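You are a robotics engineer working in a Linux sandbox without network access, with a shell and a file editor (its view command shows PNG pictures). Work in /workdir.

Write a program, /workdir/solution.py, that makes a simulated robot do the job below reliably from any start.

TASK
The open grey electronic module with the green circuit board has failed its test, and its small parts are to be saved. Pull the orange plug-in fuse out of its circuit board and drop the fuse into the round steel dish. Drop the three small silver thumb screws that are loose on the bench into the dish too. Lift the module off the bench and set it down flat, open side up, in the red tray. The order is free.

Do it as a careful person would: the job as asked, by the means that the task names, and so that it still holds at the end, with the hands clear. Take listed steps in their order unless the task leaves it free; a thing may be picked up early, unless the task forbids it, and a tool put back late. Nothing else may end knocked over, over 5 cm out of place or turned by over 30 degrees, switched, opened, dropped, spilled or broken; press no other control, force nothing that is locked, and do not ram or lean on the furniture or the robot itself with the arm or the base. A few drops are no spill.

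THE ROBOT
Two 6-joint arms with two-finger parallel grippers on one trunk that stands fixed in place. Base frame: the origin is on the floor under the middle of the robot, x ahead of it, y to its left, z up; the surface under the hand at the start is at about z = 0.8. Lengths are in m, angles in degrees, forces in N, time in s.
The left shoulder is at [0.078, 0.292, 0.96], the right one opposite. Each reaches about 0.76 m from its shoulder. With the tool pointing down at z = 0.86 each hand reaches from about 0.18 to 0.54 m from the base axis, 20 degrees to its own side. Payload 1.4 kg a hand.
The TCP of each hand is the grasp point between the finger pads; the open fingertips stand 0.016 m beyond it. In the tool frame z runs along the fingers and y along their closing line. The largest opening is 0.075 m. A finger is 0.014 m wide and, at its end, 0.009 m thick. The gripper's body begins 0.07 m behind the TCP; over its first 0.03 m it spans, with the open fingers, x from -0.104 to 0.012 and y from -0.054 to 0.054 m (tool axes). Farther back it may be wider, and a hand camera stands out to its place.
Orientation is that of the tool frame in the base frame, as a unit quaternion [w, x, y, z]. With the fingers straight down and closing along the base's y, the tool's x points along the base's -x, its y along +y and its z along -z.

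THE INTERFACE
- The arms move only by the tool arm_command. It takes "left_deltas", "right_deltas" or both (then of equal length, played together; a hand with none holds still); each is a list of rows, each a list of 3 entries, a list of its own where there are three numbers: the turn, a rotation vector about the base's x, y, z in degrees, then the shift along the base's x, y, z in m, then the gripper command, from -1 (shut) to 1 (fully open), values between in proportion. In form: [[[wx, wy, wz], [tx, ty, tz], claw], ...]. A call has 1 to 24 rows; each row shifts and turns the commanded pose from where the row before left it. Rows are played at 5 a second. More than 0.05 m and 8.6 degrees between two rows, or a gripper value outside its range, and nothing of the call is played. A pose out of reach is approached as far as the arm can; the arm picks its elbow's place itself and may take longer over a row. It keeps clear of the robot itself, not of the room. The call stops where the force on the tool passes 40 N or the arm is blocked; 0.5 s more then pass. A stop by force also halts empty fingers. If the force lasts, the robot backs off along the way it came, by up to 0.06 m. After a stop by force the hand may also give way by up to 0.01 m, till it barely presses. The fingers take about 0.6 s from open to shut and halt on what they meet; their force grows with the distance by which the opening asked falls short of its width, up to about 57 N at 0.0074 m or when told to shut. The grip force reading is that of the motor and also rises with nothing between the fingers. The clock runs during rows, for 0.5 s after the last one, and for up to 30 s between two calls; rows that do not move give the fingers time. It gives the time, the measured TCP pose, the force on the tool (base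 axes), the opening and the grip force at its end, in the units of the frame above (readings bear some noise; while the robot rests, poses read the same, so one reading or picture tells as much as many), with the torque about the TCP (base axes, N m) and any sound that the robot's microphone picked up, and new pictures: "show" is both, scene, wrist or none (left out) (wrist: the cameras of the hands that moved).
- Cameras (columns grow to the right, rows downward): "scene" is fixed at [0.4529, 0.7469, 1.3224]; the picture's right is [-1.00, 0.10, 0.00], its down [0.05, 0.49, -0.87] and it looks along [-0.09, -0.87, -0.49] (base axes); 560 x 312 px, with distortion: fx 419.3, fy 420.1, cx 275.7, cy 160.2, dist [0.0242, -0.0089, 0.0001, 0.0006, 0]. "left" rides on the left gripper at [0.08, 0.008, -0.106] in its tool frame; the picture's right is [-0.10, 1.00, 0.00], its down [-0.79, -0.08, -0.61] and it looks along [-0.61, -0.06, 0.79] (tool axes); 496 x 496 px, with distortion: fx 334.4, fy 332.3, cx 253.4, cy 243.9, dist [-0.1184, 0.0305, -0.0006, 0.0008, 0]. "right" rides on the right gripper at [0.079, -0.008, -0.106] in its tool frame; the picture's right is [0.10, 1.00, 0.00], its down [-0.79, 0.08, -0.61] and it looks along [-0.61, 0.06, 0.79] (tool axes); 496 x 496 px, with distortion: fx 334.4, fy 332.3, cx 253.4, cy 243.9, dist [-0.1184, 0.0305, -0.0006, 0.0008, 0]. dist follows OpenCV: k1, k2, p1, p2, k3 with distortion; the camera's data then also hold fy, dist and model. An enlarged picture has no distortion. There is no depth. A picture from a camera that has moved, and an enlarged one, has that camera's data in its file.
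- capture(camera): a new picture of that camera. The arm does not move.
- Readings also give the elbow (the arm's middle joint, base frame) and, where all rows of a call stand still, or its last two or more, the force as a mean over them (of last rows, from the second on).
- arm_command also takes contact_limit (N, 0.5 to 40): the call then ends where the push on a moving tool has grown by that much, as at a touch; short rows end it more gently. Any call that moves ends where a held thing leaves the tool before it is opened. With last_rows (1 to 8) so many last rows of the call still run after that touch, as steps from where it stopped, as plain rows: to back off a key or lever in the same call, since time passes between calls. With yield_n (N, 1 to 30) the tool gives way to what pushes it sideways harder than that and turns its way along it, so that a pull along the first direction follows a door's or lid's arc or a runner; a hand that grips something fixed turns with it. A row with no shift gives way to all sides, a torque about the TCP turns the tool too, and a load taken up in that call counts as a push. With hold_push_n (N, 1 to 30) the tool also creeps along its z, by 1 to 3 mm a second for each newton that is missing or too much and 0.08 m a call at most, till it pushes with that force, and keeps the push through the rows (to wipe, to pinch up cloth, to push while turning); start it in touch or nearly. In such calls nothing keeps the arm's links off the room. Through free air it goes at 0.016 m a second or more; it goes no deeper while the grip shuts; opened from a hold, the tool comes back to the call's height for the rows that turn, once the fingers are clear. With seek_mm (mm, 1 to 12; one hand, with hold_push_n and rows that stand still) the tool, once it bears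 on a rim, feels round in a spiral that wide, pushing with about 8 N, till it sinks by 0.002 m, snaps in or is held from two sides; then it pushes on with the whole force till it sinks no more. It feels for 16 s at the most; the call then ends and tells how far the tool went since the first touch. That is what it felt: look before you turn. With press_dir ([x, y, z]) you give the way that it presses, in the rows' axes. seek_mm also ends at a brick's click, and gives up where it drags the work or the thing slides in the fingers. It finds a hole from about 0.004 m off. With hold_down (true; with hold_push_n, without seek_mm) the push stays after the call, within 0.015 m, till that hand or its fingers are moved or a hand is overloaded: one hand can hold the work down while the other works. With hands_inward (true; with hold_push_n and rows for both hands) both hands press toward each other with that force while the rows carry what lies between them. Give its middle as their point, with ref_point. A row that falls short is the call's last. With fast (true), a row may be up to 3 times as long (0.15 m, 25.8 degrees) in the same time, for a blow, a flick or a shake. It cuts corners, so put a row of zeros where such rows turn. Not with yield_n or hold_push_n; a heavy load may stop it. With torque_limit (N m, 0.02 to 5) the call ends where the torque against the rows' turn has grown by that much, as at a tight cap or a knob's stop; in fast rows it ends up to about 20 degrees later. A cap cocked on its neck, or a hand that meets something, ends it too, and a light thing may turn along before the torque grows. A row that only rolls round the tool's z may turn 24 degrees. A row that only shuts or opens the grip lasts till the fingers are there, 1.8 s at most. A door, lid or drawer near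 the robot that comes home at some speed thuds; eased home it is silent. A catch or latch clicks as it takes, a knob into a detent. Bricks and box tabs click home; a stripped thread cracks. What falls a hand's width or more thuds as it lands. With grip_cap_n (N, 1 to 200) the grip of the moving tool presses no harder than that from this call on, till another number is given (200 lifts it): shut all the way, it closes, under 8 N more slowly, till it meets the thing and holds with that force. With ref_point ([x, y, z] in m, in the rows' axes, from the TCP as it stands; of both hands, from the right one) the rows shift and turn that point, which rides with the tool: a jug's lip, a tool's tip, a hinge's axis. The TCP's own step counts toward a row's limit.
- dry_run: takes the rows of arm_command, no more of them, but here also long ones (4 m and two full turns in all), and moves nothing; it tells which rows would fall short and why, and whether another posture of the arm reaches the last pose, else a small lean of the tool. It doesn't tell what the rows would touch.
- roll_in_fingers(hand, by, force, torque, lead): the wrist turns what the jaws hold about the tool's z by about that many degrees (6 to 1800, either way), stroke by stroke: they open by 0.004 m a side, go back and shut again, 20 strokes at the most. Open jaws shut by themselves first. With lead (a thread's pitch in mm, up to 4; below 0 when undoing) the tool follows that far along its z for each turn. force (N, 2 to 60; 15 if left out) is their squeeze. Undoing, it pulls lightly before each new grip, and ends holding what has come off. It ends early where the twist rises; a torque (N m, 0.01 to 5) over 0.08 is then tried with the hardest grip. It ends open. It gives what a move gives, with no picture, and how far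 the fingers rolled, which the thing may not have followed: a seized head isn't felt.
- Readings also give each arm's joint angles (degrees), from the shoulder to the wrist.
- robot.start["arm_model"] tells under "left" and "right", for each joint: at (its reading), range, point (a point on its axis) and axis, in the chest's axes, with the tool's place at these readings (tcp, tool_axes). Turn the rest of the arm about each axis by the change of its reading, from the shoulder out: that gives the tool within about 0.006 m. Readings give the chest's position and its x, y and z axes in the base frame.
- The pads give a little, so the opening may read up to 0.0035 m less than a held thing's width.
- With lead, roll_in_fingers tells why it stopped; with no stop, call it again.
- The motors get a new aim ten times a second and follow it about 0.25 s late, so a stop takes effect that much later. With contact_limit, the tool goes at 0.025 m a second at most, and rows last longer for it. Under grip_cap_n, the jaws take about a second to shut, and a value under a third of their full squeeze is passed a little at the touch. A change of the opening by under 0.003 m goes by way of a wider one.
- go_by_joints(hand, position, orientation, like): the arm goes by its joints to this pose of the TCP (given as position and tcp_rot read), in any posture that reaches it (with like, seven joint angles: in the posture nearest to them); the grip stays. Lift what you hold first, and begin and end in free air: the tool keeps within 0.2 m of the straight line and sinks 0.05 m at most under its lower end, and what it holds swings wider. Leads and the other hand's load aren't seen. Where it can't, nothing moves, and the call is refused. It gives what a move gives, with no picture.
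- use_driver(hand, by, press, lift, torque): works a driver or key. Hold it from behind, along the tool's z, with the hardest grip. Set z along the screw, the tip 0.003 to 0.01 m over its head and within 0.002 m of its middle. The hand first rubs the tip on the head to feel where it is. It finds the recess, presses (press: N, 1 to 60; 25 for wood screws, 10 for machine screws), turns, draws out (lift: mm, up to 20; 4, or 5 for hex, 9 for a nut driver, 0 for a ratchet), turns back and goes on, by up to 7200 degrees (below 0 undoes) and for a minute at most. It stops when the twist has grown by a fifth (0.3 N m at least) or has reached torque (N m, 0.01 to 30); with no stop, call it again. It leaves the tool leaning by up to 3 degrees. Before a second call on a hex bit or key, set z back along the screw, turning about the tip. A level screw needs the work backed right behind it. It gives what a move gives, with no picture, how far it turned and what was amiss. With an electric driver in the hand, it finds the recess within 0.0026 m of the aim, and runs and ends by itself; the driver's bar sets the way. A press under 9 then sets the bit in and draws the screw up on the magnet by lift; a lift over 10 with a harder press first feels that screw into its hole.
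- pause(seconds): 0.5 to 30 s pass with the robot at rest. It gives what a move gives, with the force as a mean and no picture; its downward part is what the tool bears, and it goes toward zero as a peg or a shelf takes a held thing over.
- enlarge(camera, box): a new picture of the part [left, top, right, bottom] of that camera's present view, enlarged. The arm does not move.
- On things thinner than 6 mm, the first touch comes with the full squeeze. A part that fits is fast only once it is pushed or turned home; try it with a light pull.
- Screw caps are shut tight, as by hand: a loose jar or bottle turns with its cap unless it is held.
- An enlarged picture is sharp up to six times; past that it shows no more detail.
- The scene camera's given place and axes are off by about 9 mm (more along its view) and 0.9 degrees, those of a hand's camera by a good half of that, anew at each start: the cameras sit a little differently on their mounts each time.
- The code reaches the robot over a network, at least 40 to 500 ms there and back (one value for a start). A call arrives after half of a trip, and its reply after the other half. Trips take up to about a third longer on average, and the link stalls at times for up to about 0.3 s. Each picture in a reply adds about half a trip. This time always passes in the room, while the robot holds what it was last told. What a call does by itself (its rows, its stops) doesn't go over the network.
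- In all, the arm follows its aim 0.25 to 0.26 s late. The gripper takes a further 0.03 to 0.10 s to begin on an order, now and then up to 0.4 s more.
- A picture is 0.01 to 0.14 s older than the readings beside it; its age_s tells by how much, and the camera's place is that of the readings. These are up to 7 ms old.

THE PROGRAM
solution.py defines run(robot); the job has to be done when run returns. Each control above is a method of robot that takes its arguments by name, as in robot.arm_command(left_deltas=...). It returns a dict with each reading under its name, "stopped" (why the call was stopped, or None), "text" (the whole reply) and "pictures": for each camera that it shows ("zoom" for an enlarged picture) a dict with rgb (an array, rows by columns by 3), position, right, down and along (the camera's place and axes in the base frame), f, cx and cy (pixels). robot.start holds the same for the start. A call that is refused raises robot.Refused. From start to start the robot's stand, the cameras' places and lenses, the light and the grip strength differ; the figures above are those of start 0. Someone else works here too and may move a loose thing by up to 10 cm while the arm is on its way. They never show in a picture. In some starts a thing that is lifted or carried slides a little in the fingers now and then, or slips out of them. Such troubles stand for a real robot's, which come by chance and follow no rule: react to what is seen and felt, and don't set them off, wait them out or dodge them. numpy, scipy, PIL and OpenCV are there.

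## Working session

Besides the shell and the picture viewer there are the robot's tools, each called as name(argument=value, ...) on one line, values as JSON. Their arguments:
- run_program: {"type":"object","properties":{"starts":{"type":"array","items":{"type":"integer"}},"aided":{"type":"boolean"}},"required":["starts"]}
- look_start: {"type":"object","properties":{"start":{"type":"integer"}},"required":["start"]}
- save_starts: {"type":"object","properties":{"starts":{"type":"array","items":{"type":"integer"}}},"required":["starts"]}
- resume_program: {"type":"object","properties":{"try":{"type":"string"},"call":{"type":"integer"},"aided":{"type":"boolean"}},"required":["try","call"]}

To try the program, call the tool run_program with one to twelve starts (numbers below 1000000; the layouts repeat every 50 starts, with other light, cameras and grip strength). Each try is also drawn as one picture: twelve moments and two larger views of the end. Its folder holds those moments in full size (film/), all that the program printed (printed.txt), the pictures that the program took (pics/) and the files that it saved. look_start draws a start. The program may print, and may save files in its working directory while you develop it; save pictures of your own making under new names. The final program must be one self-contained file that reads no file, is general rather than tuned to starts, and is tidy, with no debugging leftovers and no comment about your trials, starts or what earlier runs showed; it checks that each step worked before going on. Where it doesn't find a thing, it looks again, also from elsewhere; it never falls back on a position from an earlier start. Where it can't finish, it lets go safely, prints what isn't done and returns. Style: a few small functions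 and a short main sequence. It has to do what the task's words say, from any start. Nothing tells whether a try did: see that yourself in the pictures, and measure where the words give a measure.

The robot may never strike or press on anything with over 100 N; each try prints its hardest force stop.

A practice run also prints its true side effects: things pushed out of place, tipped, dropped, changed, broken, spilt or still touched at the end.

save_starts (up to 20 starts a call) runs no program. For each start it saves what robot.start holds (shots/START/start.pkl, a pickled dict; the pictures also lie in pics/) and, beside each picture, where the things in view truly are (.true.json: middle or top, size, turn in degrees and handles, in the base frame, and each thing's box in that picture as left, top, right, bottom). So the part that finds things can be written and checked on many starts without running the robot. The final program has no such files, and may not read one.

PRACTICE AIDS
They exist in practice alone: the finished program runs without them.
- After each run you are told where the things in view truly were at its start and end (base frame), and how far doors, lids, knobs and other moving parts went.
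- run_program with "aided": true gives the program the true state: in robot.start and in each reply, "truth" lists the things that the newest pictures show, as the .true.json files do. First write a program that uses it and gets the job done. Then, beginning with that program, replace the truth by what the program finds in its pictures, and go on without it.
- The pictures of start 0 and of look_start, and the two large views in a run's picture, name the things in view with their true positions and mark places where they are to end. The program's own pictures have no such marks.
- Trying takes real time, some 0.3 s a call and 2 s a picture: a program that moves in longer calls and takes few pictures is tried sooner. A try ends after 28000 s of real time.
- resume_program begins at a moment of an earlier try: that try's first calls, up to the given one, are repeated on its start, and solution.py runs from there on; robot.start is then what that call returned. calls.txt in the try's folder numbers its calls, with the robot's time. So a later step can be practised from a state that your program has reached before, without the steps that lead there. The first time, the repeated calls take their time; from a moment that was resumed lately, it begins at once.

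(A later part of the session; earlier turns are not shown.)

run_program(starts=[40,41,42,43,44,45,46,47,48,49,109,1203])

```text
start 40: the program ran to its end; ended at 403 s after 231 calls; force stops 0; side effects: none; picture: runs/023_start40/film.png
truly, at the start (base frame, m): electronic module middle [0.488, 0.17, 0.83], turned -90.0 degrees; plug-in fuse middle [0.496, 0.13, 0.828], turned -90.0 degrees; steel parts dish middle [0.48, -0.04, 0.821], turned -90.0 degrees; lid thumb screw middle [0.43, -0.17, 0.813], turned -90.0 degrees; lid thumb screw middle [0.51, -0.18, 0.813], turned -90.0 degrees; lid thumb screw middle [0.59, -0.16, 0.813], turned -90.0 degrees; reject tray middle [0.73, 0.07, 0.82], turned -90.0 degrees; left bench drawer middle [0.47, -0.15, 0.675], slid to 0.0 (shut 0.0, open 0.36)
truly, at the end (base frame, m): electronic module middle [0.721, 0.076, 0.834], turned -89.0 degrees; plug-in fuse middle [0.489, -0.041, 0.819], turned -137.0 degrees; steel parts dish middle [0.48, -0.04, 0.821], turned -90.0 degrees; lid thumb screw middle [0.441, -0.069, 0.82], turned -61.0 degrees; lid thumb screw middle [0.48, -0.06, 0.82], turned 90.0 degrees; lid thumb screw middle [0.484, -0.034, 0.837], turned 110.0 degrees; reject tray middle [0.73, 0.07, 0.82], turned -90.0 degrees; left bench drawer middle [0.47, -0.15, 0.675], slid to 0.0 (shut 0.0, open 0.36)
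truly, parts that move: left bench drawer slides from 0 (shut) to 360 (open) mm: 0 at the start, 0 to 0 on the way, 0 at the end; contact pins slides from 0 (shut) to 2 (open) mm: -0 at the start, -0 to -0 on the way, -0 at the end; bench scale tare button slides from 0 (shut) to 2 (open) mm: -0 at the start, -0 to -0 on the way, -0 at the end; red nest clamp turns from -2 (shut) to 95 (open) degrees: 95 at the start, 95 to 95 on the way, 95 at the end
Setback: the left arm stopped in row 6 (left hand): the arm was blocked; the commanded pose is now the measured one

start 41: the program ran to its end; ended at 312 s after 198 calls; force stops 0; side effects: none; picture: runs/023_start41/film.png
truly, at the start (base frame, m): electronic module middle [0.388, 0.17, 0.83], turned -90.0 degrees; plug-in fuse middle [0.396, 0.13, 0.828], turned -90.0 degrees; steel parts dish middle [0.38, -0.04, 0.821], turned -90.0 degrees; lid thumb screw middle [0.33, -0.17, 0.813], turned -90.0 degrees; lid thumb screw middle [0.41, -0.18, 0.813], turned -90.0 degrees; lid thumb screw middle [0.49, -0.16, 0.813], turned -90.0 degrees; reject tray middle [0.63, 0.07, 0.82], turned -90.0 degrees; left bench drawer middle [0.37, -0.15, 0.675], slid to 0.0 (shut 0.0, open 0.36)
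truly, at the end (base frame, m): electronic module middle [0.615, 0.076, 0.834], turned -89.0 degrees; plug-in fuse middle [0.374, -0.038, 0.819], turned -140.0 degrees; steel parts dish middle [0.38, -0.04, 0.821], turned -90.0 degrees; lid thumb screw middle [0.405, -0.055, 0.82], turned 149.0 degrees; lid thumb screw middle [0.398, -0.05, 0.82], turned 132.0 degrees; lid thumb screw middle [0.39, -0.043, 0.825], turned -52.0 degrees; reject tray middle [0.63, 0.07, 0.82], turned -90.0 degrees; red nest clamp middle [0.61, -0.579, 1.022], turned to 95.0 degrees (shut -2.0, open 95.0)
truly, parts that move: left bench drawer slides from 0 (shut) to 360 (open) mm: 0 at the start, 0 to 0 on the way, 0 at the end; red nest clamp turns from -2 (shut) to 95 (open) degrees: 95 at the start, 95 to 95 on the way, 95 at the end; contact pins slides from 0 (shut) to 2 (open) mm: -0 at the start, -0 to -0 on the way, -0 at the end; bench scale tare button slides from 0 (shut) to 2 (open) mm: -0 at the start, -0 to -0 on the way, -0 at the end
Setback: the tray is not to be seen

start 42: the program ran to its end; ended at 631 s after 334 calls; force stops 0; side effects: none; picture: runs/023_start42/film.png
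truly, at the start (base frame, m): electronic module middle [0.438, 0.17, 0.83], turned -90.0 degrees; plug-in fuse middle [0.446, 0.13, 0.828], turned -90.0 degrees; steel parts dish middle [0.43, -0.04, 0.821], turned -90.0 degrees; lid thumb screw middle [0.38, -0.17, 0.813], turned -90.0 degrees; lid thumb screw middle [0.46, -0.18, 0.813], turned -90.0 degrees; lid thumb screw middle [0.54, -0.16, 0.813], turned -90.0 degrees; reject tray middle [0.68, 0.07, 0.82], turned -90.0 degrees; left bench drawer middle [0.42, -0.15, 0.675], slid to 0.0 (shut 0.0, open 0.36)
truly, at the end (base frame, m): electronic module middle [0.672, 0.074, 0.834], turned -89.0 degrees; plug-in fuse middle [0.681, 0.035, 0.832], turned -89.0 degrees; steel parts dish middle [0.43, -0.04, 0.821], turned -90.0 degrees; lid thumb screw middle [0.409, -0.081, 0.82], turned 136.0 degrees; lid thumb screw middle [0.42, -0.048, 0.827], turned -42.0 degrees; lid thumb screw middle [0.434, -0.032, 0.82], turned -54.0 degrees; reject tray middle [0.68, 0.07, 0.82], turned -90.0 degrees; left bench drawer middle [0.42, -0.15, 0.675], slid to 0.0 (shut 0.0, open 0.36); red nest clamp middle [0.66, -0.579, 1.022], turned to 95.0 degrees (shut -2.0, open 95.0)
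truly, parts that move: left bench drawer slides from 0 (shut) to 360 (open) mm: 0 at the start, 0 to 0 on the way, 0 at the end; red nest clamp turns from -2 (shut) to 95 (open) degrees: 95 at the start, 95 to 95 on the way, 95 at the end; contact pins slides from 0 (shut) to 2 (open) mm: -0 at the start, -0 to -0 on the way, -0 at the end; bench scale tare button slides from 0 (shut) to 2 (open) mm: -0 at the start, -0 to -0 on the way, -0 at the end
Setback: the module is not to be seen
Setback: the module is not to be seen
Setback: the module is not to be seen
Setback: the module is not to be seen
Setback: the module is not to be seen
Setback: the module is not to be seen
Setback: the module is not to be seen
Setback: the module is not to be seen
Setback: the module is not to be seen
Not done: taking the fuse from the module to the dish
Setback: the fuse is neither in the dish nor on the bench
Setback: the fuse is neither in the dish nor on the bench
Setback: the fuse is neither in the dish nor on the bench
Setback: the fuse is neither in the dish nor on the bench
Setback: the fuse is neither in the dish nor on the bench
Setback: the fuse is neither in the dish nor on the bench
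Not done: dropping all loose parts in the dish

start 43: the program ran to its end; ended at 260 s after 188 calls; force stops 0; side effects: none; picture: runs/023_start43/film.png
truly, at the start (base frame, m): electronic module middle [0.488, 0.17, 0.83], turned -90.0 degrees; plug-in fuse middle [0.496, 0.13, 0.828], turned -90.0 degrees; steel parts dish middle [0.48, -0.04, 0.821], turned -90.0 degrees; lid thumb screw middle [0.43, -0.17, 0.813], turned -90.0 degrees; lid thumb screw middle [0.51, -0.18, 0.813], turned -90.0 degrees; lid thumb screw middle [0.59, -0.16, 0.813], turned -90.0 degrees; reject tray middle [0.73, 0.07, 0.82], turned -90.0 degrees; left bench drawer middle [0.47, -0.15, 0.675], slid to 0.0 (shut 0.0, open 0.36)
truly, at the end (base frame, m): electronic module middle [0.723, 0.077, 0.834], turned -89.0 degrees; plug-in fuse middle [0.481, -0.045, 0.819], turned -130.0 degrees; steel parts dish middle [0.48, -0.04, 0.821], turned -90.0 degrees; lid thumb screw middle [0.498, 0.007, 0.82], turned -89.0 degrees; lid thumb screw middle [0.483, -0.029, 0.83], turned 120.0 degrees; lid thumb screw middle [0.5, -0.035, 0.827], turned -63.0 degrees; reject tray middle [0.73, 0.07, 0.82], turned -90.0 degrees; left bench drawer middle [0.47, -0.15, 0.675], slid to 0.0 (shut 0.0, open 0.36)
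truly, parts that move: left bench drawer slides from 0 (shut) to 360 (open) mm: 0 at the start, 0 to 0 on the way, 0 at the end; contact pins slides from 0 (shut) to 2 (open) mm: -0 at the start, -0 to -0 on the way, -0 at the end; bench scale tare button slides from 0 (shut) to 2 (open) mm: -0 at the start, -0 to -0 on the way, -0 at the end
Setback: the module is not to be seen

start 44: the program ran to its end; ended at 300 s after 174 calls; force stops 0; side effects: none; picture: runs/023_start44/film.png
truly, at the start (base frame, m): electronic module middle [0.388, 0.17, 0.83], turned -90.0 degrees; plug-in fuse middle [0.396, 0.13, 0.828], turned -90.0 degrees; steel parts dish middle [0.38, -0.04, 0.821], turned -90.0 degrees; lid thumb screw middle [0.33, -0.17, 0.813], turned -90.0 degrees; lid thumb screw middle [0.41, -0.18, 0.813], turned -90.0 degrees; lid thumb screw middle [0.49, -0.16, 0.813], turned -90.0 degrees; reject tray middle [0.63, 0.07, 0.82], turned -90.0 degrees; left bench drawer middle [0.37, -0.15, 0.675], slid to 0.0 (shut 0.0, open 0.36)
truly, at the end (base frame, m): electronic module middle [0.619, 0.076, 0.834], turned -89.0 degrees; plug-in fuse middle [0.38, -0.036, 0.819], turned -130.0 degrees; steel parts dish middle [0.38, -0.04, 0.821], turned -90.0 degrees; lid thumb screw middle [0.392, -0.066, 0.82], turned 46.0 degrees; lid thumb screw middle [0.35, -0.071, 0.82], turned -56.0 degrees; lid thumb screw middle [0.37, -0.057, 0.827], turned -128.0 degrees; reject tray middle [0.63, 0.07, 0.82], turned -90.0 degrees; red nest clamp middle [0.61, -0.579, 1.022], turned to 95.0 degrees (shut -2.0, open 95.0)
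truly, parts that move: left bench drawer slides from 0 (shut) to 360 (open) mm: 0 at the start, 0 to 0 on the way, 0 at the end; red nest clamp turns from -2 (shut) to 95 (open) degrees: 95 at the start, 95 to 95 on the way, 95 at the end; contact pins slides from 0 (shut) to 2 (open) mm: -0 at the start, -0 to -0 on the way, -0 at the end

start 45: the program ran to its end; ended at 271 s after 186 calls; force stops 0; side effects: none; picture: runs/023_start45/film.png
truly, at the start (base frame, m): electronic module middle [0.438, 0.17, 0.83], turned -90.0 degrees; plug-in fuse middle [0.446, 0.13, 0.828], turned -90.0 degrees; steel parts dish middle [0.43, -0.04, 0.821], turned -90.0 degrees; lid thumb screw middle [0.38, -0.17, 0.813], turned -90.0 degrees; lid thumb screw middle [0.46, -0.18, 0.813], turned -90.0 degrees; lid thumb screw middle [0.54, -0.16, 0.813], turned -90.0 degrees; reject tray middle [0.68, 0.07, 0.82], turned -90.0 degrees; left bench drawer middle [0.42, -0.15, 0.675], slid to 0.0 (shut 0.0, open 0.36)
truly, at the end (base frame, m): electronic module middle [0.674, 0.076, 0.834], turned -89.0 degrees; plug-in fuse middle [0.433, -0.043, 0.819], turned -134.0 degrees; steel parts dish middle [0.43, -0.04, 0.821], turned -90.0 degrees; lid thumb screw middle [0.392, -0.071, 0.82], turned 133.0 degrees; lid thumb screw middle [0.382, -0.048, 0.82], turned -83.0 degrees; lid thumb screw middle [0.426, -0.064, 0.827], turned -23.0 degrees; reject tray middle [0.68, 0.07, 0.82], turned -90.0 degrees; left bench drawer middle [0.42, -0.15, 0.675], slid to 0.0 (shut 0.0, open 0.36); red nest clamp middle [0.66, -0.579, 1.022], turned to 95.0 degrees (shut -2.0, open 95.0)
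truly, parts that move: left bench drawer slides from 0 (shut) to 360 (open) mm: 0 at the start, 0 to 0 on the way, 0 at the end; red nest clamp turns from -2 (shut) to 95 (open) degrees: 95 at the start, 95 to 95 on the way, 95 at the end; contact pins slides from 0 (shut) to 2 (open) mm: -0 at the start, -0 to -0 on the way, -0 at the end; bench scale tare button slides from 0 (shut) to 2 (open) mm: -0 at the start, -0 to -0 on the way, -0 at the end

start 46: the program ran to its end; ended at 307 s after 209 calls; force stops 0; side effects: none; picture: runs/023_start46/film.png
truly, at the start (base frame, m): electronic module middle [0.388, 0.17, 0.83], turned -90.0 degrees; plug-in fuse middle [0.396, 0.13, 0.828], turned -90.0 degrees; steel parts dish middle [0.38, -0.04, 0.821], turned -90.0 degrees; lid thumb screw middle [0.33, -0.17, 0.813], turned -90.0 degrees; lid thumb screw middle [0.41, -0.18, 0.813], turned -90.0 degrees; lid thumb screw middle [0.49, -0.16, 0.813], turned -90.0 degrees; reject tray middle [0.63, 0.07, 0.82], turned -90.0 degrees; red nest clamp middle [0.61, -0.579, 1.022], turned to 95.0 degrees (shut -2.0, open 95.0); ink pad middle [0.81, -0.215, 0.808], turned -90.0 degrees; record card middle [0.53, -0.71, 0.8], turned -87.0 degrees
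truly, at the end (base frame, m): electronic module middle [0.622, 0.076, 0.834], turned -89.0 degrees; plug-in fuse middle [0.373, -0.038, 0.821], turned -144.0 degrees; steel parts dish middle [0.38, -0.04, 0.821], turned -90.0 degrees; lid thumb screw middle [0.407, -0.057, 0.82], turned -32.0 degrees; lid thumb screw middle [0.398, -0.049, 0.82], turned 146.0 degrees; lid thumb screw middle [0.384, -0.055, 0.829], turned 43.0 degrees; reject tray middle [0.63, 0.07, 0.82], turned -90.0 degrees; red nest clamp middle [0.61, -0.579, 1.022], turned to 95.0 degrees (shut -2.0, open 95.0)
truly, parts that move: red nest clamp turns from -2 (shut) to 95 (open) degrees: 95 at the start, 95 to 95 on the way, 95 at the end; left bench drawer slides from 0 (shut) to 360 (open) mm: 0 at the start, 0 to 0 on the way, 0 at the end; contact pins slides from 0 (shut) to 2 (open) mm: -0 at the start, -0 to -0 on the way, -0 at the end; bench scale tare button slides from 0 (shut) to 2 (open) mm: -0 at the start, -0 to -0 on the way, -0 at the end
Setback: the tray is not to be seen

start 47: the program ran to its end; ended at 253 s after 172 calls; force stops 0; side effects: none; picture: runs/023_start47/film.png
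truly, at the start (base frame, m): electronic module middle [0.438, 0.17, 0.83], turned -90.0 degrees; plug-in fuse middle [0.446, 0.13, 0.828], turned -90.0 degrees; steel parts dish middle [0.43, -0.04, 0.821], turned -90.0 degrees; lid thumb screw middle [0.38, -0.17, 0.813], turned -90.0 degrees; lid thumb screw middle [0.46, -0.18, 0.813], turned -90.0 degrees; lid thumb screw middle [0.54, -0.16, 0.813], turned -90.0 degrees; reject tray middle [0.68, 0.07, 0.82], turned -90.0 degrees; left bench drawer middle [0.42, -0.15, 0.675], slid to 0.0 (shut 0.0, open 0.36)
truly, at the end (base frame, m): electronic module middle [0.667, 0.076, 0.834], turned -89.0 degrees; plug-in fuse middle [0.42, -0.036, 0.819], turned 174.0 degrees; steel parts dish middle [0.43, -0.04, 0.821], turned -90.0 degrees; lid thumb screw middle [0.402, -0.076, 0.82], turned -38.0 degrees; lid thumb screw middle [0.432, -0.061, 0.827], turned 140.0 degrees; lid thumb screw middle [0.448, -0.039, 0.82], turned -111.0 degrees; reject tray middle [0.68, 0.07, 0.82], turned -90.0 degrees; left bench drawer middle [0.42, -0.15, 0.675], slid to 0.0 (shut 0.0, open 0.36)
truly, parts that move: left bench drawer slides from 0 (shut) to 360 (open) mm: 0 at the start, 0 to 0 on the way, 0 at the end; contact pins slides from 0 (shut) to 2 (open) mm: -0 at the start, -0 to -0 on the way, -0 at the end; bench scale tare button slides from 0 (shut) to 2 (open) mm: -0 at the start, -0 to -0 on the way, -0 at the end

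start 48: the program ran to its end; ended at 281 s after 198 calls; force stops 0; side effects: none; picture: runs/023_start48/film.png
truly, at the start (base frame, m): electronic module middle [0.438, 0.17, 0.83], turned -90.0 degrees; plug-in fuse middle [0.446, 0.13, 0.828], turned -90.0 degrees; steel parts dish middle [0.43, -0.04, 0.821], turned -90.0 degrees; lid thumb screw middle [0.38, -0.17, 0.813], turned -90.0 degrees; lid thumb screw middle [0.46, -0.18, 0.813], turned -90.0 degrees; lid thumb screw middle [0.54, -0.16, 0.813], turned -90.0 degrees; reject tray middle [0.68, 0.07, 0.82], turned -90.0 degrees; left bench drawer middle [0.42, -0.15, 0.675], slid to 0.0 (shut 0.0, open 0.36)
truly, at the end (base frame, m): electronic module middle [0.652, 0.069, 0.834], turned -89.0 degrees; plug-in fuse middle [0.43, -0.051, 0.819], turned -129.0 degrees; steel parts dish middle [0.43, -0.04, 0.821], turned -90.0 degrees; lid thumb screw middle [0.449, -0.025, 0.82], turned -65.0 degrees; lid thumb screw middle [0.454, -0.058, 0.82], turned 155.0 degrees; lid thumb screw middle [0.44, 0.007, 0.82], turned 50.0 degrees; reject tray middle [0.68, 0.07, 0.82], turned -90.0 degrees; left bench drawer middle [0.42, -0.15, 0.675], slid to 0.0 (shut 0.0, open 0.36); red nest clamp middle [0.66, -0.579, 1.022], turned to 95.0 degrees (shut -2.0, open 95.0)
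truly, parts that move: left bench drawer slides from 0 (shut) to 360 (open) mm: 0 at the start, 0 to 0 on the way, 0 at the end; red nest clamp turns from -2 (shut) to 95 (open) degrees: 95 at the start, 95 to 95 on the way, 95 at the end; contact pins slides from 0 (shut) to 2 (open) mm: -0 at the start, -0 to -0 on the way, -0 at the end; bench scale tare button slides from 0 (shut) to 2 (open) mm: -0 at the start, -0 to -0 on the way, -0 at the end
Setback: the left arm stopped in row 8 (left hand): the held thing left the tool; the commanded pose is now the measured one

start 49: the program ran to its end; ended at 237 s after 175 calls; force stops 0; side effects: none; picture: runs/023_start49/film.png
truly, at the start (base frame, m): electronic module middle [0.438, 0.17, 0.83], turned -90.0 degrees; plug-in fuse middle [0.446, 0.13, 0.828], turned -90.0 degrees; steel parts dish middle [0.43, -0.04, 0.821], turned -90.0 degrees; lid thumb screw middle [0.38, -0.17, 0.813], turned -90.0 degrees; lid thumb screw middle [0.46, -0.18, 0.813], turned -90.0 degrees; lid thumb screw middle [0.54, -0.16, 0.813], turned -90.0 degrees; reject tray middle [0.68, 0.07, 0.82], turned -90.0 degrees; left bench drawer middle [0.42, -0.15, 0.675], slid to 0.0 (shut 0.0, open 0.36); red nest clamp middle [0.66, -0.579, 1.022], turned to 95.0 degrees (shut -2.0, open 95.0)
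truly, at the end (base frame, m): electronic module middle [0.672, 0.076, 0.834], turned -89.0 degrees; plug-in fuse middle [0.425, -0.043, 0.819], turned -147.0 degrees; steel parts dish middle [0.43, -0.04, 0.821], turned -90.0 degrees; lid thumb screw middle [0.465, -0.067, 0.82], turned -45.0 degrees; lid thumb screw middle [0.437, -0.043, 0.827], turned -113.0 degrees; lid thumb screw middle [0.431, -0.036, 0.837], turned -74.0 degrees; reject tray middle [0.68, 0.07, 0.82], turned -90.0 degrees; left bench drawer middle [0.42, -0.15, 0.675], slid to 0.0 (shut 0.0, open 0.36)
truly, parts that move: left bench drawer slides from 0 (shut) to 360 (open) mm: 0 at the start, 0 to 0 on the way, 0 at the end; red nest clamp turns from -2 (shut) to 95 (open) degrees: 95 at the start, 95 to 95 on the way, 95 at the end; contact pins slides from 0 (shut) to 2 (open) mm: -0 at the start, -0 to -0 on the way, -0 at the end; bench scale tare button slides from 0 (shut) to 2 (open) mm: -0 at the start, -0 to -0 on the way, -0 at the end

start 109: the program ran to its end; ended at 303 s after 185 calls; force stops 0; side effects: none; picture: runs/023_start109/film.png
truly, at the start (base frame, m): electronic module middle [0.488, 0.17, 0.83], turned -90.0 degrees; plug-in fuse middle [0.496, 0.13, 0.828], turned -90.0 degrees; steel parts dish middle [0.48, -0.04, 0.821], turned -90.0 degrees; lid thumb screw middle [0.43, -0.17, 0.813], turned -90.0 degrees; lid thumb screw middle [0.51, -0.18, 0.813], turned -90.0 degrees; lid thumb screw middle [0.59, -0.16, 0.813], turned -90.0 degrees; reject tray middle [0.73, 0.07, 0.82], turned -90.0 degrees; left bench drawer middle [0.47, -0.15, 0.675], slid to 0.0 (shut 0.0, open 0.36); red nest clamp middle [0.71, -0.579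, 1.022], turned to 95.0 degrees (shut -2.0, open 95.0)
truly, at the end (base frame, m): electronic module middle [0.717, 0.077, 0.834], turned -89.0 degrees; plug-in fuse middle [0.486, -0.046, 0.819], turned -129.0 degrees; steel parts dish middle [0.48, -0.04, 0.821], turned -90.0 degrees; lid thumb screw middle [0.435, -0.057, 0.82], turned 122.0 degrees; lid thumb screw middle [0.447, -0.069, 0.82], turned -57.0 degrees; lid thumb screw middle [0.505, -0.019, 0.82], turned 104.0 degrees; reject tray middle [0.73, 0.07, 0.82], turned -90.0 degrees; left bench drawer middle [0.47, -0.15, 0.675], slid to 0.0 (shut 0.0, open 0.36)
truly, parts that move: left bench drawer slides from 0 (shut) to 360 (open) mm: 0 at the start, 0 to 0 on the way, 0 at the end; red nest clamp turns from -2 (shut) to 95 (open) degrees: 95 at the start, 95 to 95 on the way, 95 at the end; contact pins slides from 0 (shut) to 2 (open) mm: -0 at the start, -0 to -0 on the way, -0 at the end; bench scale tare button slides from 0 (shut) to 2 (open) mm: -0 at the start, -0 to -0 on the way, -0 at the end

start 1203: the program ran to its end; ended at 256 s after 187 calls; force stops 0; side effects: none; picture: runs/023_start1203/film.png
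truly, at the start (base frame, m): electronic module middle [0.488, 0.17, 0.83], turned -90.0 degrees; plug-in fuse middle [0.496, 0.13, 0.828], turned -90.0 degrees; steel parts dish middle [0.48, -0.04, 0.821], turned -90.0 degrees; lid thumb screw middle [0.43, -0.17, 0.813], turned -90.0 degrees; lid thumb screw middle [0.51, -0.18, 0.813], turned -90.0 degrees; lid thumb screw middle [0.59, -0.16, 0.813], turned -90.0 degrees; reject tray middle [0.73, 0.07, 0.82], turned -90.0 degrees; left bench drawer middle [0.47, -0.15, 0.675], slid to 0.0 (shut 0.0, open 0.36)
truly, at the end (base frame, m): electronic module middle [0.721, 0.076, 0.834], turned -90.0 degrees; plug-in fuse middle [0.487, -0.048, 0.819], turned -132.0 degrees; steel parts dish middle [0.48, -0.04, 0.821], turned -90.0 degrees; lid thumb screw middle [0.464, -0.032, 0.827], turned 86.0 degrees; lid thumb screw middle [0.45, -0.061, 0.82], turned 91.0 degrees; lid thumb screw middle [0.498, -0.029, 0.827], turned 3.0 degrees; reject tray middle [0.73, 0.07, 0.82], turned -90.0 degrees; left bench drawer middle [0.47, -0.15, 0.675], slid to 0.0 (shut 0.0, open 0.36)
truly, parts that move: left bench drawer slides from 0 (shut) to 360 (open) mm: 0 at the start, 0 to 0 on the way, 0 at the end; contact pins slides from 0 (shut) to 2 (open) mm: -0 at the start, -0 to -0 on the way, -0 at the end; bench scale tare button slides from 0 (shut) to 2 (open) mm: -0 at the start, -0 to -0 on the way, -0 at the end; red nest clamp turns from -2 (shut) to 95 (open) degrees: 95 at the start, 95 to 95 on the way, 95 at the end
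```

```bash
cd /workdir; ls; ls runs | tail -15; cat src/a_see.py
```

```text
dev
final_v1.py
mk.sh
mkfinal.sh
pics
runs
shots
solution.py
src
src_016
src_018
start0
tmp
022_start36
022_start37
022_start39
023_start109
023_start1203
023_start40
023_start41
023_start42
023_start43
023_start44
023_start45
023_start46
023_start47
023_start48
023_start49
"""Save the fuse and the thumb screws of a failed module in the dish, and put the module in the red tray.

Everything is found with the hand cameras. The right hand holds the module down while the left pulls the fuse; the
left then carries the module by a wall while the right watches, and last the loose parts are gathered from the bench.
Lengths are in metres, angles in degrees and forces in newtons.
"""

import itertools
from typing import NamedTuple

import cv2
import numpy as np
from scipy.ndimage import label, maximum_filter
from scipy.optimize import least_squares
from scipy.signal import fftconvolve
from scipy.spatial.transform import Rotation

UP = np.array([0.0, 0.0, 1.0])
CIRCLE = Rotation.from_euler("z", np.arange(0, 360, 2)[:, None], degrees=True).apply([1, 0, 0])
SQUARE = CIRCLE / abs(CIRCLE).max(1, keepdims=True)

# The hands: where a held part sits in the tool's frame, and the joints' stiffness in N m a radian.
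OPENING, WRIST_LENGTH = 0.075, 0.22
PAD_GRIP, TIP_GRIP = np.array([-0.003, 0, 0.004]), np.array([-0.003, 0, 0.011])
JOINT_STIFFNESS = np.array([80, 80, 80, 80, 10, 10, 10])

# Sizes of the things, and heights of their parts as they rest on the bench.
BENCH = 0.8
CLEAR_HEIGHT = BENCH + 0.115
DISH_RADIUS, DISH_RIM, DISH_FLOOR = 0.0745, BENCH + 0.042, BENCH + 0.014
TRAY_HALF, TRAY_RIM, TRAY_FLOOR = np.array([0.1175, 0.135]), BENCH + 0.04, BENCH + 0.003
HEAD_WIDTH, HEAD_STANDING, LYING, LYING_ON_BOARD = 0.012, BENCH + 0.0225, BENCH + 0.006, BENCH + 0.018
MODULE_HALF, MODULE_HEIGHT, MODULE_WEIGHT = np.array([0.065, 0.09]), 0.06, 3.5

# Places on the module, from the middle of its rim. What stands up inside is given by its top and half its size.
INSERTS = np.array([[-0.057, -0.082, 0], [-0.057, 0.082, 0], [0.057, 0.082, 0], [0.057, -0.082, 0]])
FUSE_SEAT, WALL_GRIP, RIM_HOLD = np.array([[-0.004, -0.04, -0.0255], [-0.014, 0.0885, -0.012], [-0.032, -0.0765, 0]])
INSIDE = [
    ([-0.004, -0.04, -0.04], [0.008, 0.0135]),
    ([0.034, -0.047, -0.033], [0.004, 0.011]),
    ([-0.045, -0.03, -0.04], [0.004, 0.023]),
    ([-0.045, 0.023, -0.04], [0.004, 0.03]),
    *((insert, [0.006, 0.006]) for insert in INSERTS),
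]
MODULE_EDGES = np.vstack([SQUARE * np.r_[MODULE_HALF, 0], *(top + SQUARE[::6] * np.r_[half, 0] for top, half in INSIDE)])

# Spots of the work area to look at for each thing, and spots around the dish to look at for loose parts.
SEARCH_SPOTS = {
    "module": [(0.44, 0.17), (0.44, 0.03), (0.36, 0.26), (0.6, 0.15), (0.68, 0.08), (0.6, 0.05), (0.36, -0.05)],
    "dish": [(0.43, -0.04), (0.4, 0.08), (0.42, -0.16), (0.56, -0.04), (0.32, -0.04)],
    "tray": [(0.68, 0.07), (0.62, 0.2), (0.66, -0.06), (0.55, 0.07)],
}
AROUND_DISH = [(0.03, -0.13), (0.02, 0.11), (0.06, 0.22), (0.1, 0.01), (0.1, -0.01), (-0.04, -0.18), (0.12, -0.18)]


# ---- Geometry ----


class Pose(NamedTuple):
    pos: np.ndarray
    axes: np.ndarray

    def at(self, *local):
        return self.pos + self.axes @ local

    def local(self, point):
        return (point - self.pos) @ self.axes


def turn(vector):
    return Rotation.from_rotvec(vector, degrees=True).as_matrix()


def turn_between(a, b):
    return Rotation.from_matrix(b @ a.T).as_rotvec(degrees=True)


def upright(axes):
    """The smallest turn that makes the z of these axes vertical."""
    return Rotation.align_vectors([UP], [axes[:, 2]])[0].as_matrix()


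def tool_axes(yaw, lean, roll=0):
    """Fingers pointing down, then swung forward by lean, heading toward yaw."""
    return turn([0, 0, yaw]) @ turn([0, -lean, 0]) @ np.diag([-1.0, 1.0, -1.0]) @ turn([0, 0, roll])


def heading(vector):
    return np.degrees(np.arctan2(vector[1], vector[0]))


def crossing(a, b):
    """The angle between two lines with these headings."""
    return abs((a - b + 90) % 180 - 90)


def pitch(pose):
    """By how much the far side is raised."""
    return np.degrees(np.arcsin(pose.axes[2, 0]))


def unit(vector):
    return vector / np.linalg.norm(vector)


def flat_gap(a, b):
    return np.linalg.norm((a - b)[..., :2], axis=-1)


# ---- Seeing ----


def camera_pose(picture):
    return Pose(np.array(picture["position"]), np.array([picture[name] for name in ("right", "down", "along")]).T)


class View:
    """A white-balanced picture with its camera's lens and pose."""

    def __init__(self, picture, pose=None):
        self.pos, self.axes = pose or camera_pose(picture)
        self.focal = np.array([picture["f"], picture.get("fy", picture["f"])])
        self.middle = np.array([picture["cx"], picture["cy"]])
        self.dist = np.array(picture.get("dist", np.zeros(5)), float)
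        rgb = picture["rgb"].astype(np.float32)
        level = rgb.mean(2, keepdims=True)
        plain = (level[..., 0] > 50) & (level[..., 0] < 220) & (np.ptp(rgb, axis=2) < 0.3 * level[..., 0])
        self.rgb = rgb / np.median((rgb / (level + 1))[plain], 0) if plain.any() else rgb
        self.grey = self.rgb.mean(2)
        self.red, self.green, self.blue = cv2.split(cv2.GaussianBlur(self.rgb, (0, 0), 0.8) + 8)
        self.tint = np.log((self.green + self.blue) / (2 * self.red))

    def project(self, points):
        local = (np.asarray(points) - self.pos) @ self.axes
        x, y = np.moveaxis(local[..., :2] / np.maximum(local[..., 2:], 1e-3), -1, 0)
        k1, k2, p1, p2, k3 = self.dist
        r2 = np.minimum(x * x + y * y, 2.0)
        gain = 1 + r2 * (k1 + r2 * (k2 + r2 * k3))
        bent = [x * gain + 2 * p1 * x * y + p2 * (r2 + 2 * x * x), y * gain + 2 * p2 * x * y + p1 * (r2 + 2 * y * y)]
        return np.stack(bent, -1) * self.focal + self.middle

    def rays(self, pixels):
        bent = (np.asarray(pixels, float) - self.middle) / self.focal
        straight = cv2.undistortPoints(bent.reshape(-1, 1, 2), np.eye(3), self.dist)[:, 0]
        rays = np.c_[straight, np.ones(len(straight))] @ self.axes.T
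        return rays / np.linalg.norm(rays, axis=1, keepdims=True)

    def at_height(self, pixels, z):
        rays = self.rays(pixels)
        return self.pos + rays * (z - self.pos[2]) / np.minimum(rays[:, 2:], -1e-3)

    def on_plane(self, pixels, plane):
        rays = self.rays(pixels) @ plane.axes
        return plane.local(self.pos) - rays * plane.local(self.pos)[2] / np.minimum(rays[:, 2:], -1e-3)

    def shows(self, pixels, margin=0):
        return np.all((pixels >= margin) & (pixels < np.array(self.grey.shape[::-1]) - margin), axis=-1)

    def flatten(self, image, centre, half, step, axes=np.eye(3)):
        """Resample an image on a square grid in a plane; gives the samples, their points and their pixels."""
        ticks = step * np.arange(-round(half / step), round(half / step) + 1)
        points = centre + ticks[:, None, None] * axes[:, 0] + ticks[None, :, None] * axes[:, 1]
        pixels = self.project(points).astype(np.float32)
        return cv2.remap(image, pixels, None, cv2.INTER_LINEAR, borderMode=cv2.BORDER_REPLICATE), points, pixels

    def blobs(self, mask, z):
        """Patches of a mask that lie on the work area at height z, largest first: (place, width, pixels)."""
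        count, labels, stats, centres = cv2.connectedComponentsWithStats(mask.astype(np.uint8))
        found = []
        for index, place in enumerate(self.at_height(centres[1:], z) if count > 1 else [], 1):
            area = stats[index, cv2.CC_STAT_AREA]
            if area >= 12 and 0.15 < place[0] < 0.9 and -0.5 < place[1] < 0.45:
                width = np.sqrt(4 * area / np.pi) * np.linalg.norm(place - self.pos) / self.focal[0]
                found.append((place, width, np.argwhere(labels == index)[:, ::-1]))
        return sorted(found, key=lambda blob: -blob[1])


def radii(half, step):
    count = round(half / step)
    return np.hypot(*np.mgrid[-count:count + 1, -count:count + 1]) * step


def find_board(view):
    """Roughly the middle of the green circuit board, or None."""
    green = (view.green > 1.3 * view.red) & (view.green > 1.1 * view.blue)
    boards = [place for place, width, _ in view.blobs(green, BENCH + 0.025) if width > 0.04]
    return boards[0] if boards else None


def insert_pixels(view, rim):
    """Dark holes in plain grey bosses in a plane, clearest first: the inserts in the corners of the module's rim."""
    step = 0.0005
    flat, _, pixels = view.flatten(view.rgb, rim.pos, 0.16, step, rim.axes)
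    grey, radius = flat.mean(2), radii(0.004, step)
    pattern = cv2.GaussianBlur(np.clip((radius - 0.0016) / 0.0008, 0, 1).astype(np.float32), (0, 0), 1.0)
    score = np.pad(cv2.matchTemplate(grey, pattern, cv2.TM_CCOEFF_NORMED), len(pattern) // 2)
    ring = (radius > 0.003) & (radius < 0.0042)
    boss, colour = (cv2.filter2D(image, -1, ring / ring.sum()) for image in (grey, np.ptp(flat, axis=2)))
    plain = (boss > 70) & (colour < 0.2 * boss) & (cv2.erode(grey, ring.astype(np.uint8)) > 0.62 * boss)
    good = plain & (score == maximum_filter(score, 15)) & (score > 0.72) & (cv2.blur(grey, (3, 3)) < 0.8 * boss)
    return pixels[good][np.argsort(-score[good])[:8]]


def fit_module(view, pairs, guess, leeway):
    """The misfit and the pose of the rim with these (insert, pixel) pairs.

    The leeway is how far the guess may be off, in mm along and in degrees about x, y and z."""
    inserts, pixels = (np.array(column) for column in zip(*pairs))

    def pose(x):
        return Pose(guess.pos + x[:3] / 1000, turn(x[3:]) @ guess.axes)

    def errors(x):
        pos, axes = pose(x)
        return np.r_[((view.project(pos + inserts @ axes.T) - pixels) / view.focal).ravel() / 0.0015, x / leeway]

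    fit = least_squares(errors, np.zeros(6), method="lm")
    return 2 * fit.cost, pose(fit.x)


def pair_inserts(view, pixels, guess):
    """Each insert of a guessed pose with the clearest spot near it."""
    near = np.linalg.norm((view.project(guess.pos + INSERTS @ guess.axes.T)[:, None] - pixels) / view.focal, axis=2) < 0.1
    return [(insert, pixels[row.argmax()]) for insert, row in zip(INSERTS, near) if row.any()]


def match_inserts(view, rim):
    """Poses of the module that put its inserts on spots in a plane: (number of inserts, misfit, pose)."""
    pixels = insert_pixels(view, rim)
    points = view.on_plane(pixels, rim) if len(pixels) else []
    for (a, b), (i, j) in itertools.product(itertools.permutations(points, 2), ((0, 1), (1, 2), (0, 2), (1, 3))):
        seen, model = b - a, INSERTS[j] - INSERTS[i]
        axes = turn([0, 0, heading(seen) - heading(model)])
        middle = (a + b) / 2 - axes @ (INSERTS[i] + INSERTS[j]) / 2
        if abs(np.linalg.norm(seen) / np.linalg.norm(model) - 1) < 0.2 and np.linalg.norm(middle) < 0.08 and axes[0, 0] > 0.5:
            guess = Pose(rim.at(*middle), rim.axes @ axes)
            pairs = pair_inserts(view, pixels, guess)
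            if len(pairs) > 2:
                yield len(pairs), *fit_module(view, pairs, guess, [50, 50, 15, 5, 5, 15])


def find_module(view, near, least=3):
    """The pose of the middle of the module's rim, from at least so many inserts, or None. It may rest on something."""
    fits = []
    for rise, roll, tip in ((0, 0, 0), (0.04, 0, 0), (0.02, 0, -22), (0.02, 0, 22), (0.02, -22, 0), (0.02, 22, 0)):
        rim = Pose(view.at_height([view.project(near)], near[2] + rise)[0], turn([roll, tip, 0]))
        matches = match_inserts(view, rim)
        fits += [(-count, misfit + 10 * (rise > 0), pose) for count, misfit, pose in matches if count >= least and misfit < 20]
        if any(fit[0] == -len(INSERTS) for fit in fits):
            break
    return min(fits, key=lambda fit: fit[:2])[2] if fits else None


def track_module(view, module, least=2, loose=False):
    """The module's pose in a new picture if it is about where it was, else None. Stray spots are left out."""
    pairs = pair_inserts(view, insert_pixels(view, module), module)
    for count in range(len(pairs), least - 1, -1):
        leeway = [12, 12, 10, 3, 3, 3] if loose and count > 2 else [10, 10, 4, 1, 1, 1.5]
        fits = [fit_module(view, some, module, leeway) for some in itertools.combinations(pairs, count)]
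        misfit, pose = min(fits, key=lambda fit: fit[0])
        note('   track', count, round(misfit, 1), pose.pos, turn_between(np.eye(3), pose.axes).round(1))
        if misfit < 16:
            return pose
    return None


def find_fuse(view, near, within, least=0.01):
    """The middle of the fuse's orange body near a place and at its height, if so wide a patch of it shows; or None."""
    orange = (view.red > 1.07 * view.green) & (view.red < 1.7 * view.green) & (view.green > 1.35 * view.blue)
    fuses = [place for place, width, _ in view.blobs(orange, near[2]) if least < width < 0.04 and flat_gap(place, near) < within]
    return fuses[0] if fuses else None


def find_dish(view, near):
    """The middle of the dish's rim: the grey place that most edges curve around at its radius, or None."""
    step = 0.002
    flat, points, pixels = view.flatten(np.dstack([np.log(view.grey + 20), view.tint]), np.r_[near[:2], DISH_RIM], 0.28, step)
    usable = view.shows(pixels, 2) & (flat_gap(points, view.pos) < 2.4 * (view.pos[2] - DISH_RIM))
    slope = np.stack(np.gradient(cv2.GaussianBlur(flat[..., 0], (0, 0), 0.6)), -1) @ [1, 1j]
    edges = usable * abs(slope) ** 2 / (abs(slope) ** 2 + 0.02 ** 2)
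    spokes = np.moveaxis(np.mgrid[-44:45, -44:45], 0, -1) @ [step, step * 1j]
    disc = abs(spokes) < 0.8 * DISH_RADIUS
    grey = fftconvolve(usable & (abs(flat[..., 1]) < 0.2), disc / disc.sum(), "same") > 0.6
    fits = []
    for radius in DISH_RADIUS * np.linspace(0.9, 1.08, 7):
        ring = np.exp(-((abs(spokes) - radius) / 0.0016) ** 2)
        waves = [fftconvolve(edges * np.exp(k * np.angle(slope)), ring * np.exp(-k * np.angle(spokes)), "same") for k in (2j, 4j)]
        score = grey * np.mean(waves, 0).real / ring.sum()
        fits.append((score.max(), points.reshape(-1, 3)[score.argmax()]))
    score, place = max(fits, key=lambda fit: fit[0])
    return place if score > 0.4 else None


def find_tray(view):
    """The pose of the middle of the tray's floor, from its two sides that face the camera, or None."""
    red = (view.red > 1.6 * view.green) & (view.red > 1.6 * view.blue) & (view.green < 1.35 * view.blue)
    patches = view.blobs(cv2.morphologyEx(red.astype(np.uint8), cv2.MORPH_OPEN, np.ones((2, 2))), TRAY_RIM)
    if not patches or patches[0][1] < 0.08:
        return None
    pixels = np.vstack([patch[2] for patch in patches if flat_gap(patch[0], patches[0][0]) < 0.25])
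    outline = cv2.convexHull(pixels.astype(np.int32))[:, 0]
    angles = np.radians(np.arange(-45, 45, 0.5) + 90 * np.arange(4)[:, None])
    normals = np.stack([np.cos(angles), np.sin(angles)], -1)
    extents = np.min([(normals @ view.at_height(outline, z)[:, :2].T).max(-1) for z in (BENCH, TRAY_RIM)], 0)
    best = extents.sum(0).argmin()
    axes, high, low = turn([0, 0, np.degrees(angles[0, best])]), extents[:2, best], -extents[2:, best]
    if np.any(abs((high - low) / (2 * TRAY_HALF) - 0.95) > 0.15):
        return None
    middle = np.where((view.pos @ axes)[:2] < (high + low) / 2, low + TRAY_HALF, high - TRAY_HALF)
    return Pose(axes @ np.r_[middle, TRAY_FLOOR], axes)


def find_screws(view):
    """Roughly where the screws' heads are: small bluish spots amid plain grey."""
    screws = []
    for place, width, pixels in view.blobs(view.tint > 0.075, HEAD_STANDING):
        if 0.007 < width < 0.02 and np.ptp(pixels, axis=0).max() ** 2 < 2.5 * len(pixels) and view.shows(pixels, 15).all():
            around = abs(radii(0.018, 0.001) - 0.015) < 0.003
            tint, grey = view.flatten(np.dstack([view.tint, view.grey]), place, 0.018, 0.001, facing(view, place))[0][around].T
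            if np.mean(abs(tint) < 0.06) > 0.7 and np.median(grey) > 45:
                screws.append(place)
    return screws


def count_screws(view, dish):
    """How many screws' heads an enlarged picture shows in the dish."""
    step = 0.0005
    tint, grey = (view.flatten(image, np.r_[dish[:2], DISH_FLOOR + 0.006], 0.07, step)[0] for image in (view.tint, view.grey))
    floor = radii(0.07, step) < 0.066
    heads = floor & (tint > 0.08) & (grey < 0.85 * np.percentile(grey[floor], 90))
    heads = cv2.morphologyEx(heads.astype(np.uint8), cv2.MORPH_CLOSE, np.ones((3, 3)))
    depth, count = cv2.distanceTransform(heads, cv2.DIST_L2, 5) * step, 0
    while depth.max() > 0.0037:
        cv2.circle(depth, cv2.minMaxLoc(depth)[3], round(0.009 / step), 0, cv2.FILLED)
        count += 1
    return count


def facing(view, point):
    """Axes of a plane square to the line of sight, the second one level."""
    ray = unit(point - view.pos)
    side = unit(np.cross(ray, UP))
    return np.c_[np.cross(side, ray), side, ray]


def measure_screw(view, near):
    """From a close picture: the middle of a screw's head, ranged by its width, and the way its shank points."""
    step = 0.0002
    flat, points, _ = view.flatten(np.dstack([view.tint, view.grey]), near, 0.03, step, facing(view, near))
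    radius = radii(0.03, step)
    inside, around = (np.median(flat[zone], 0) for zone in (radius < 0.004, abs(radius - 0.012) < 0.002))
    head = cv2.morphologyEx((flat[..., 0] > (inside[0] + around[0]) / 2).astype(np.uint8), cv2.MORPH_CLOSE, np.ones((11, 11)))
    head = part_at_middle(cv2.morphologyEx(head, cv2.MORPH_OPEN, cv2.getStructuringElement(cv2.MORPH_ELLIPSE, (29, 29))))
    if inside[0] - around[0] < 0.05 or not head.any():
        return None
    middle = points[head].mean(0)
    whole = points[part_at_middle(cv2.dilate(head.astype(np.uint8), np.ones((9, 9))) | (flat[..., 1] < 0.72 * around[1]))]
    end = whole[np.linalg.norm(whole - middle, axis=1).argmax()]
    along = unit(end - middle)
    width = np.sum(abs((points[head] - middle) @ along) < 0.002) * step ** 2 / 0.004
    middle = view.pos + (middle - view.pos) * HEAD_WIDTH / width
    note('   screw', middle, 'w', round(width * 1000, 2), 'len', np.linalg.norm(end - points[head].mean(0)).round(4))
    return middle, view.at_height([view.project(end)], middle[2] - 0.0045)[0] - middle


def part_at_middle(mask):
    labels = label(mask)[0]
    return (labels == labels[len(labels) // 2, len(labels) // 2]) & (labels > 0)


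def find_fingertip(image, guess):
    """The top of the dark finger that rises from below toward the guessed pixel."""
    left, top = np.round(guess).astype(int) - 28
    window = cv2.GaussianBlur(image, (0, 0), 0.6)[top:top + 68, left:left + 57]
    dark = window < np.percentile(window[-10:], 12) * 1.25 + 14
    labels = label(cv2.morphologyEx(dark.astype(np.uint8), cv2.MORPH_OPEN, np.ones((2, 2))))[0]
    rows, cols = np.nonzero(labels == np.bincount(labels[-1], labels[-1] > 0).argmax())
    return np.array([cols[rows <= rows.min() + 1].mean() + left, rows.min() - 1.0 + top])
```

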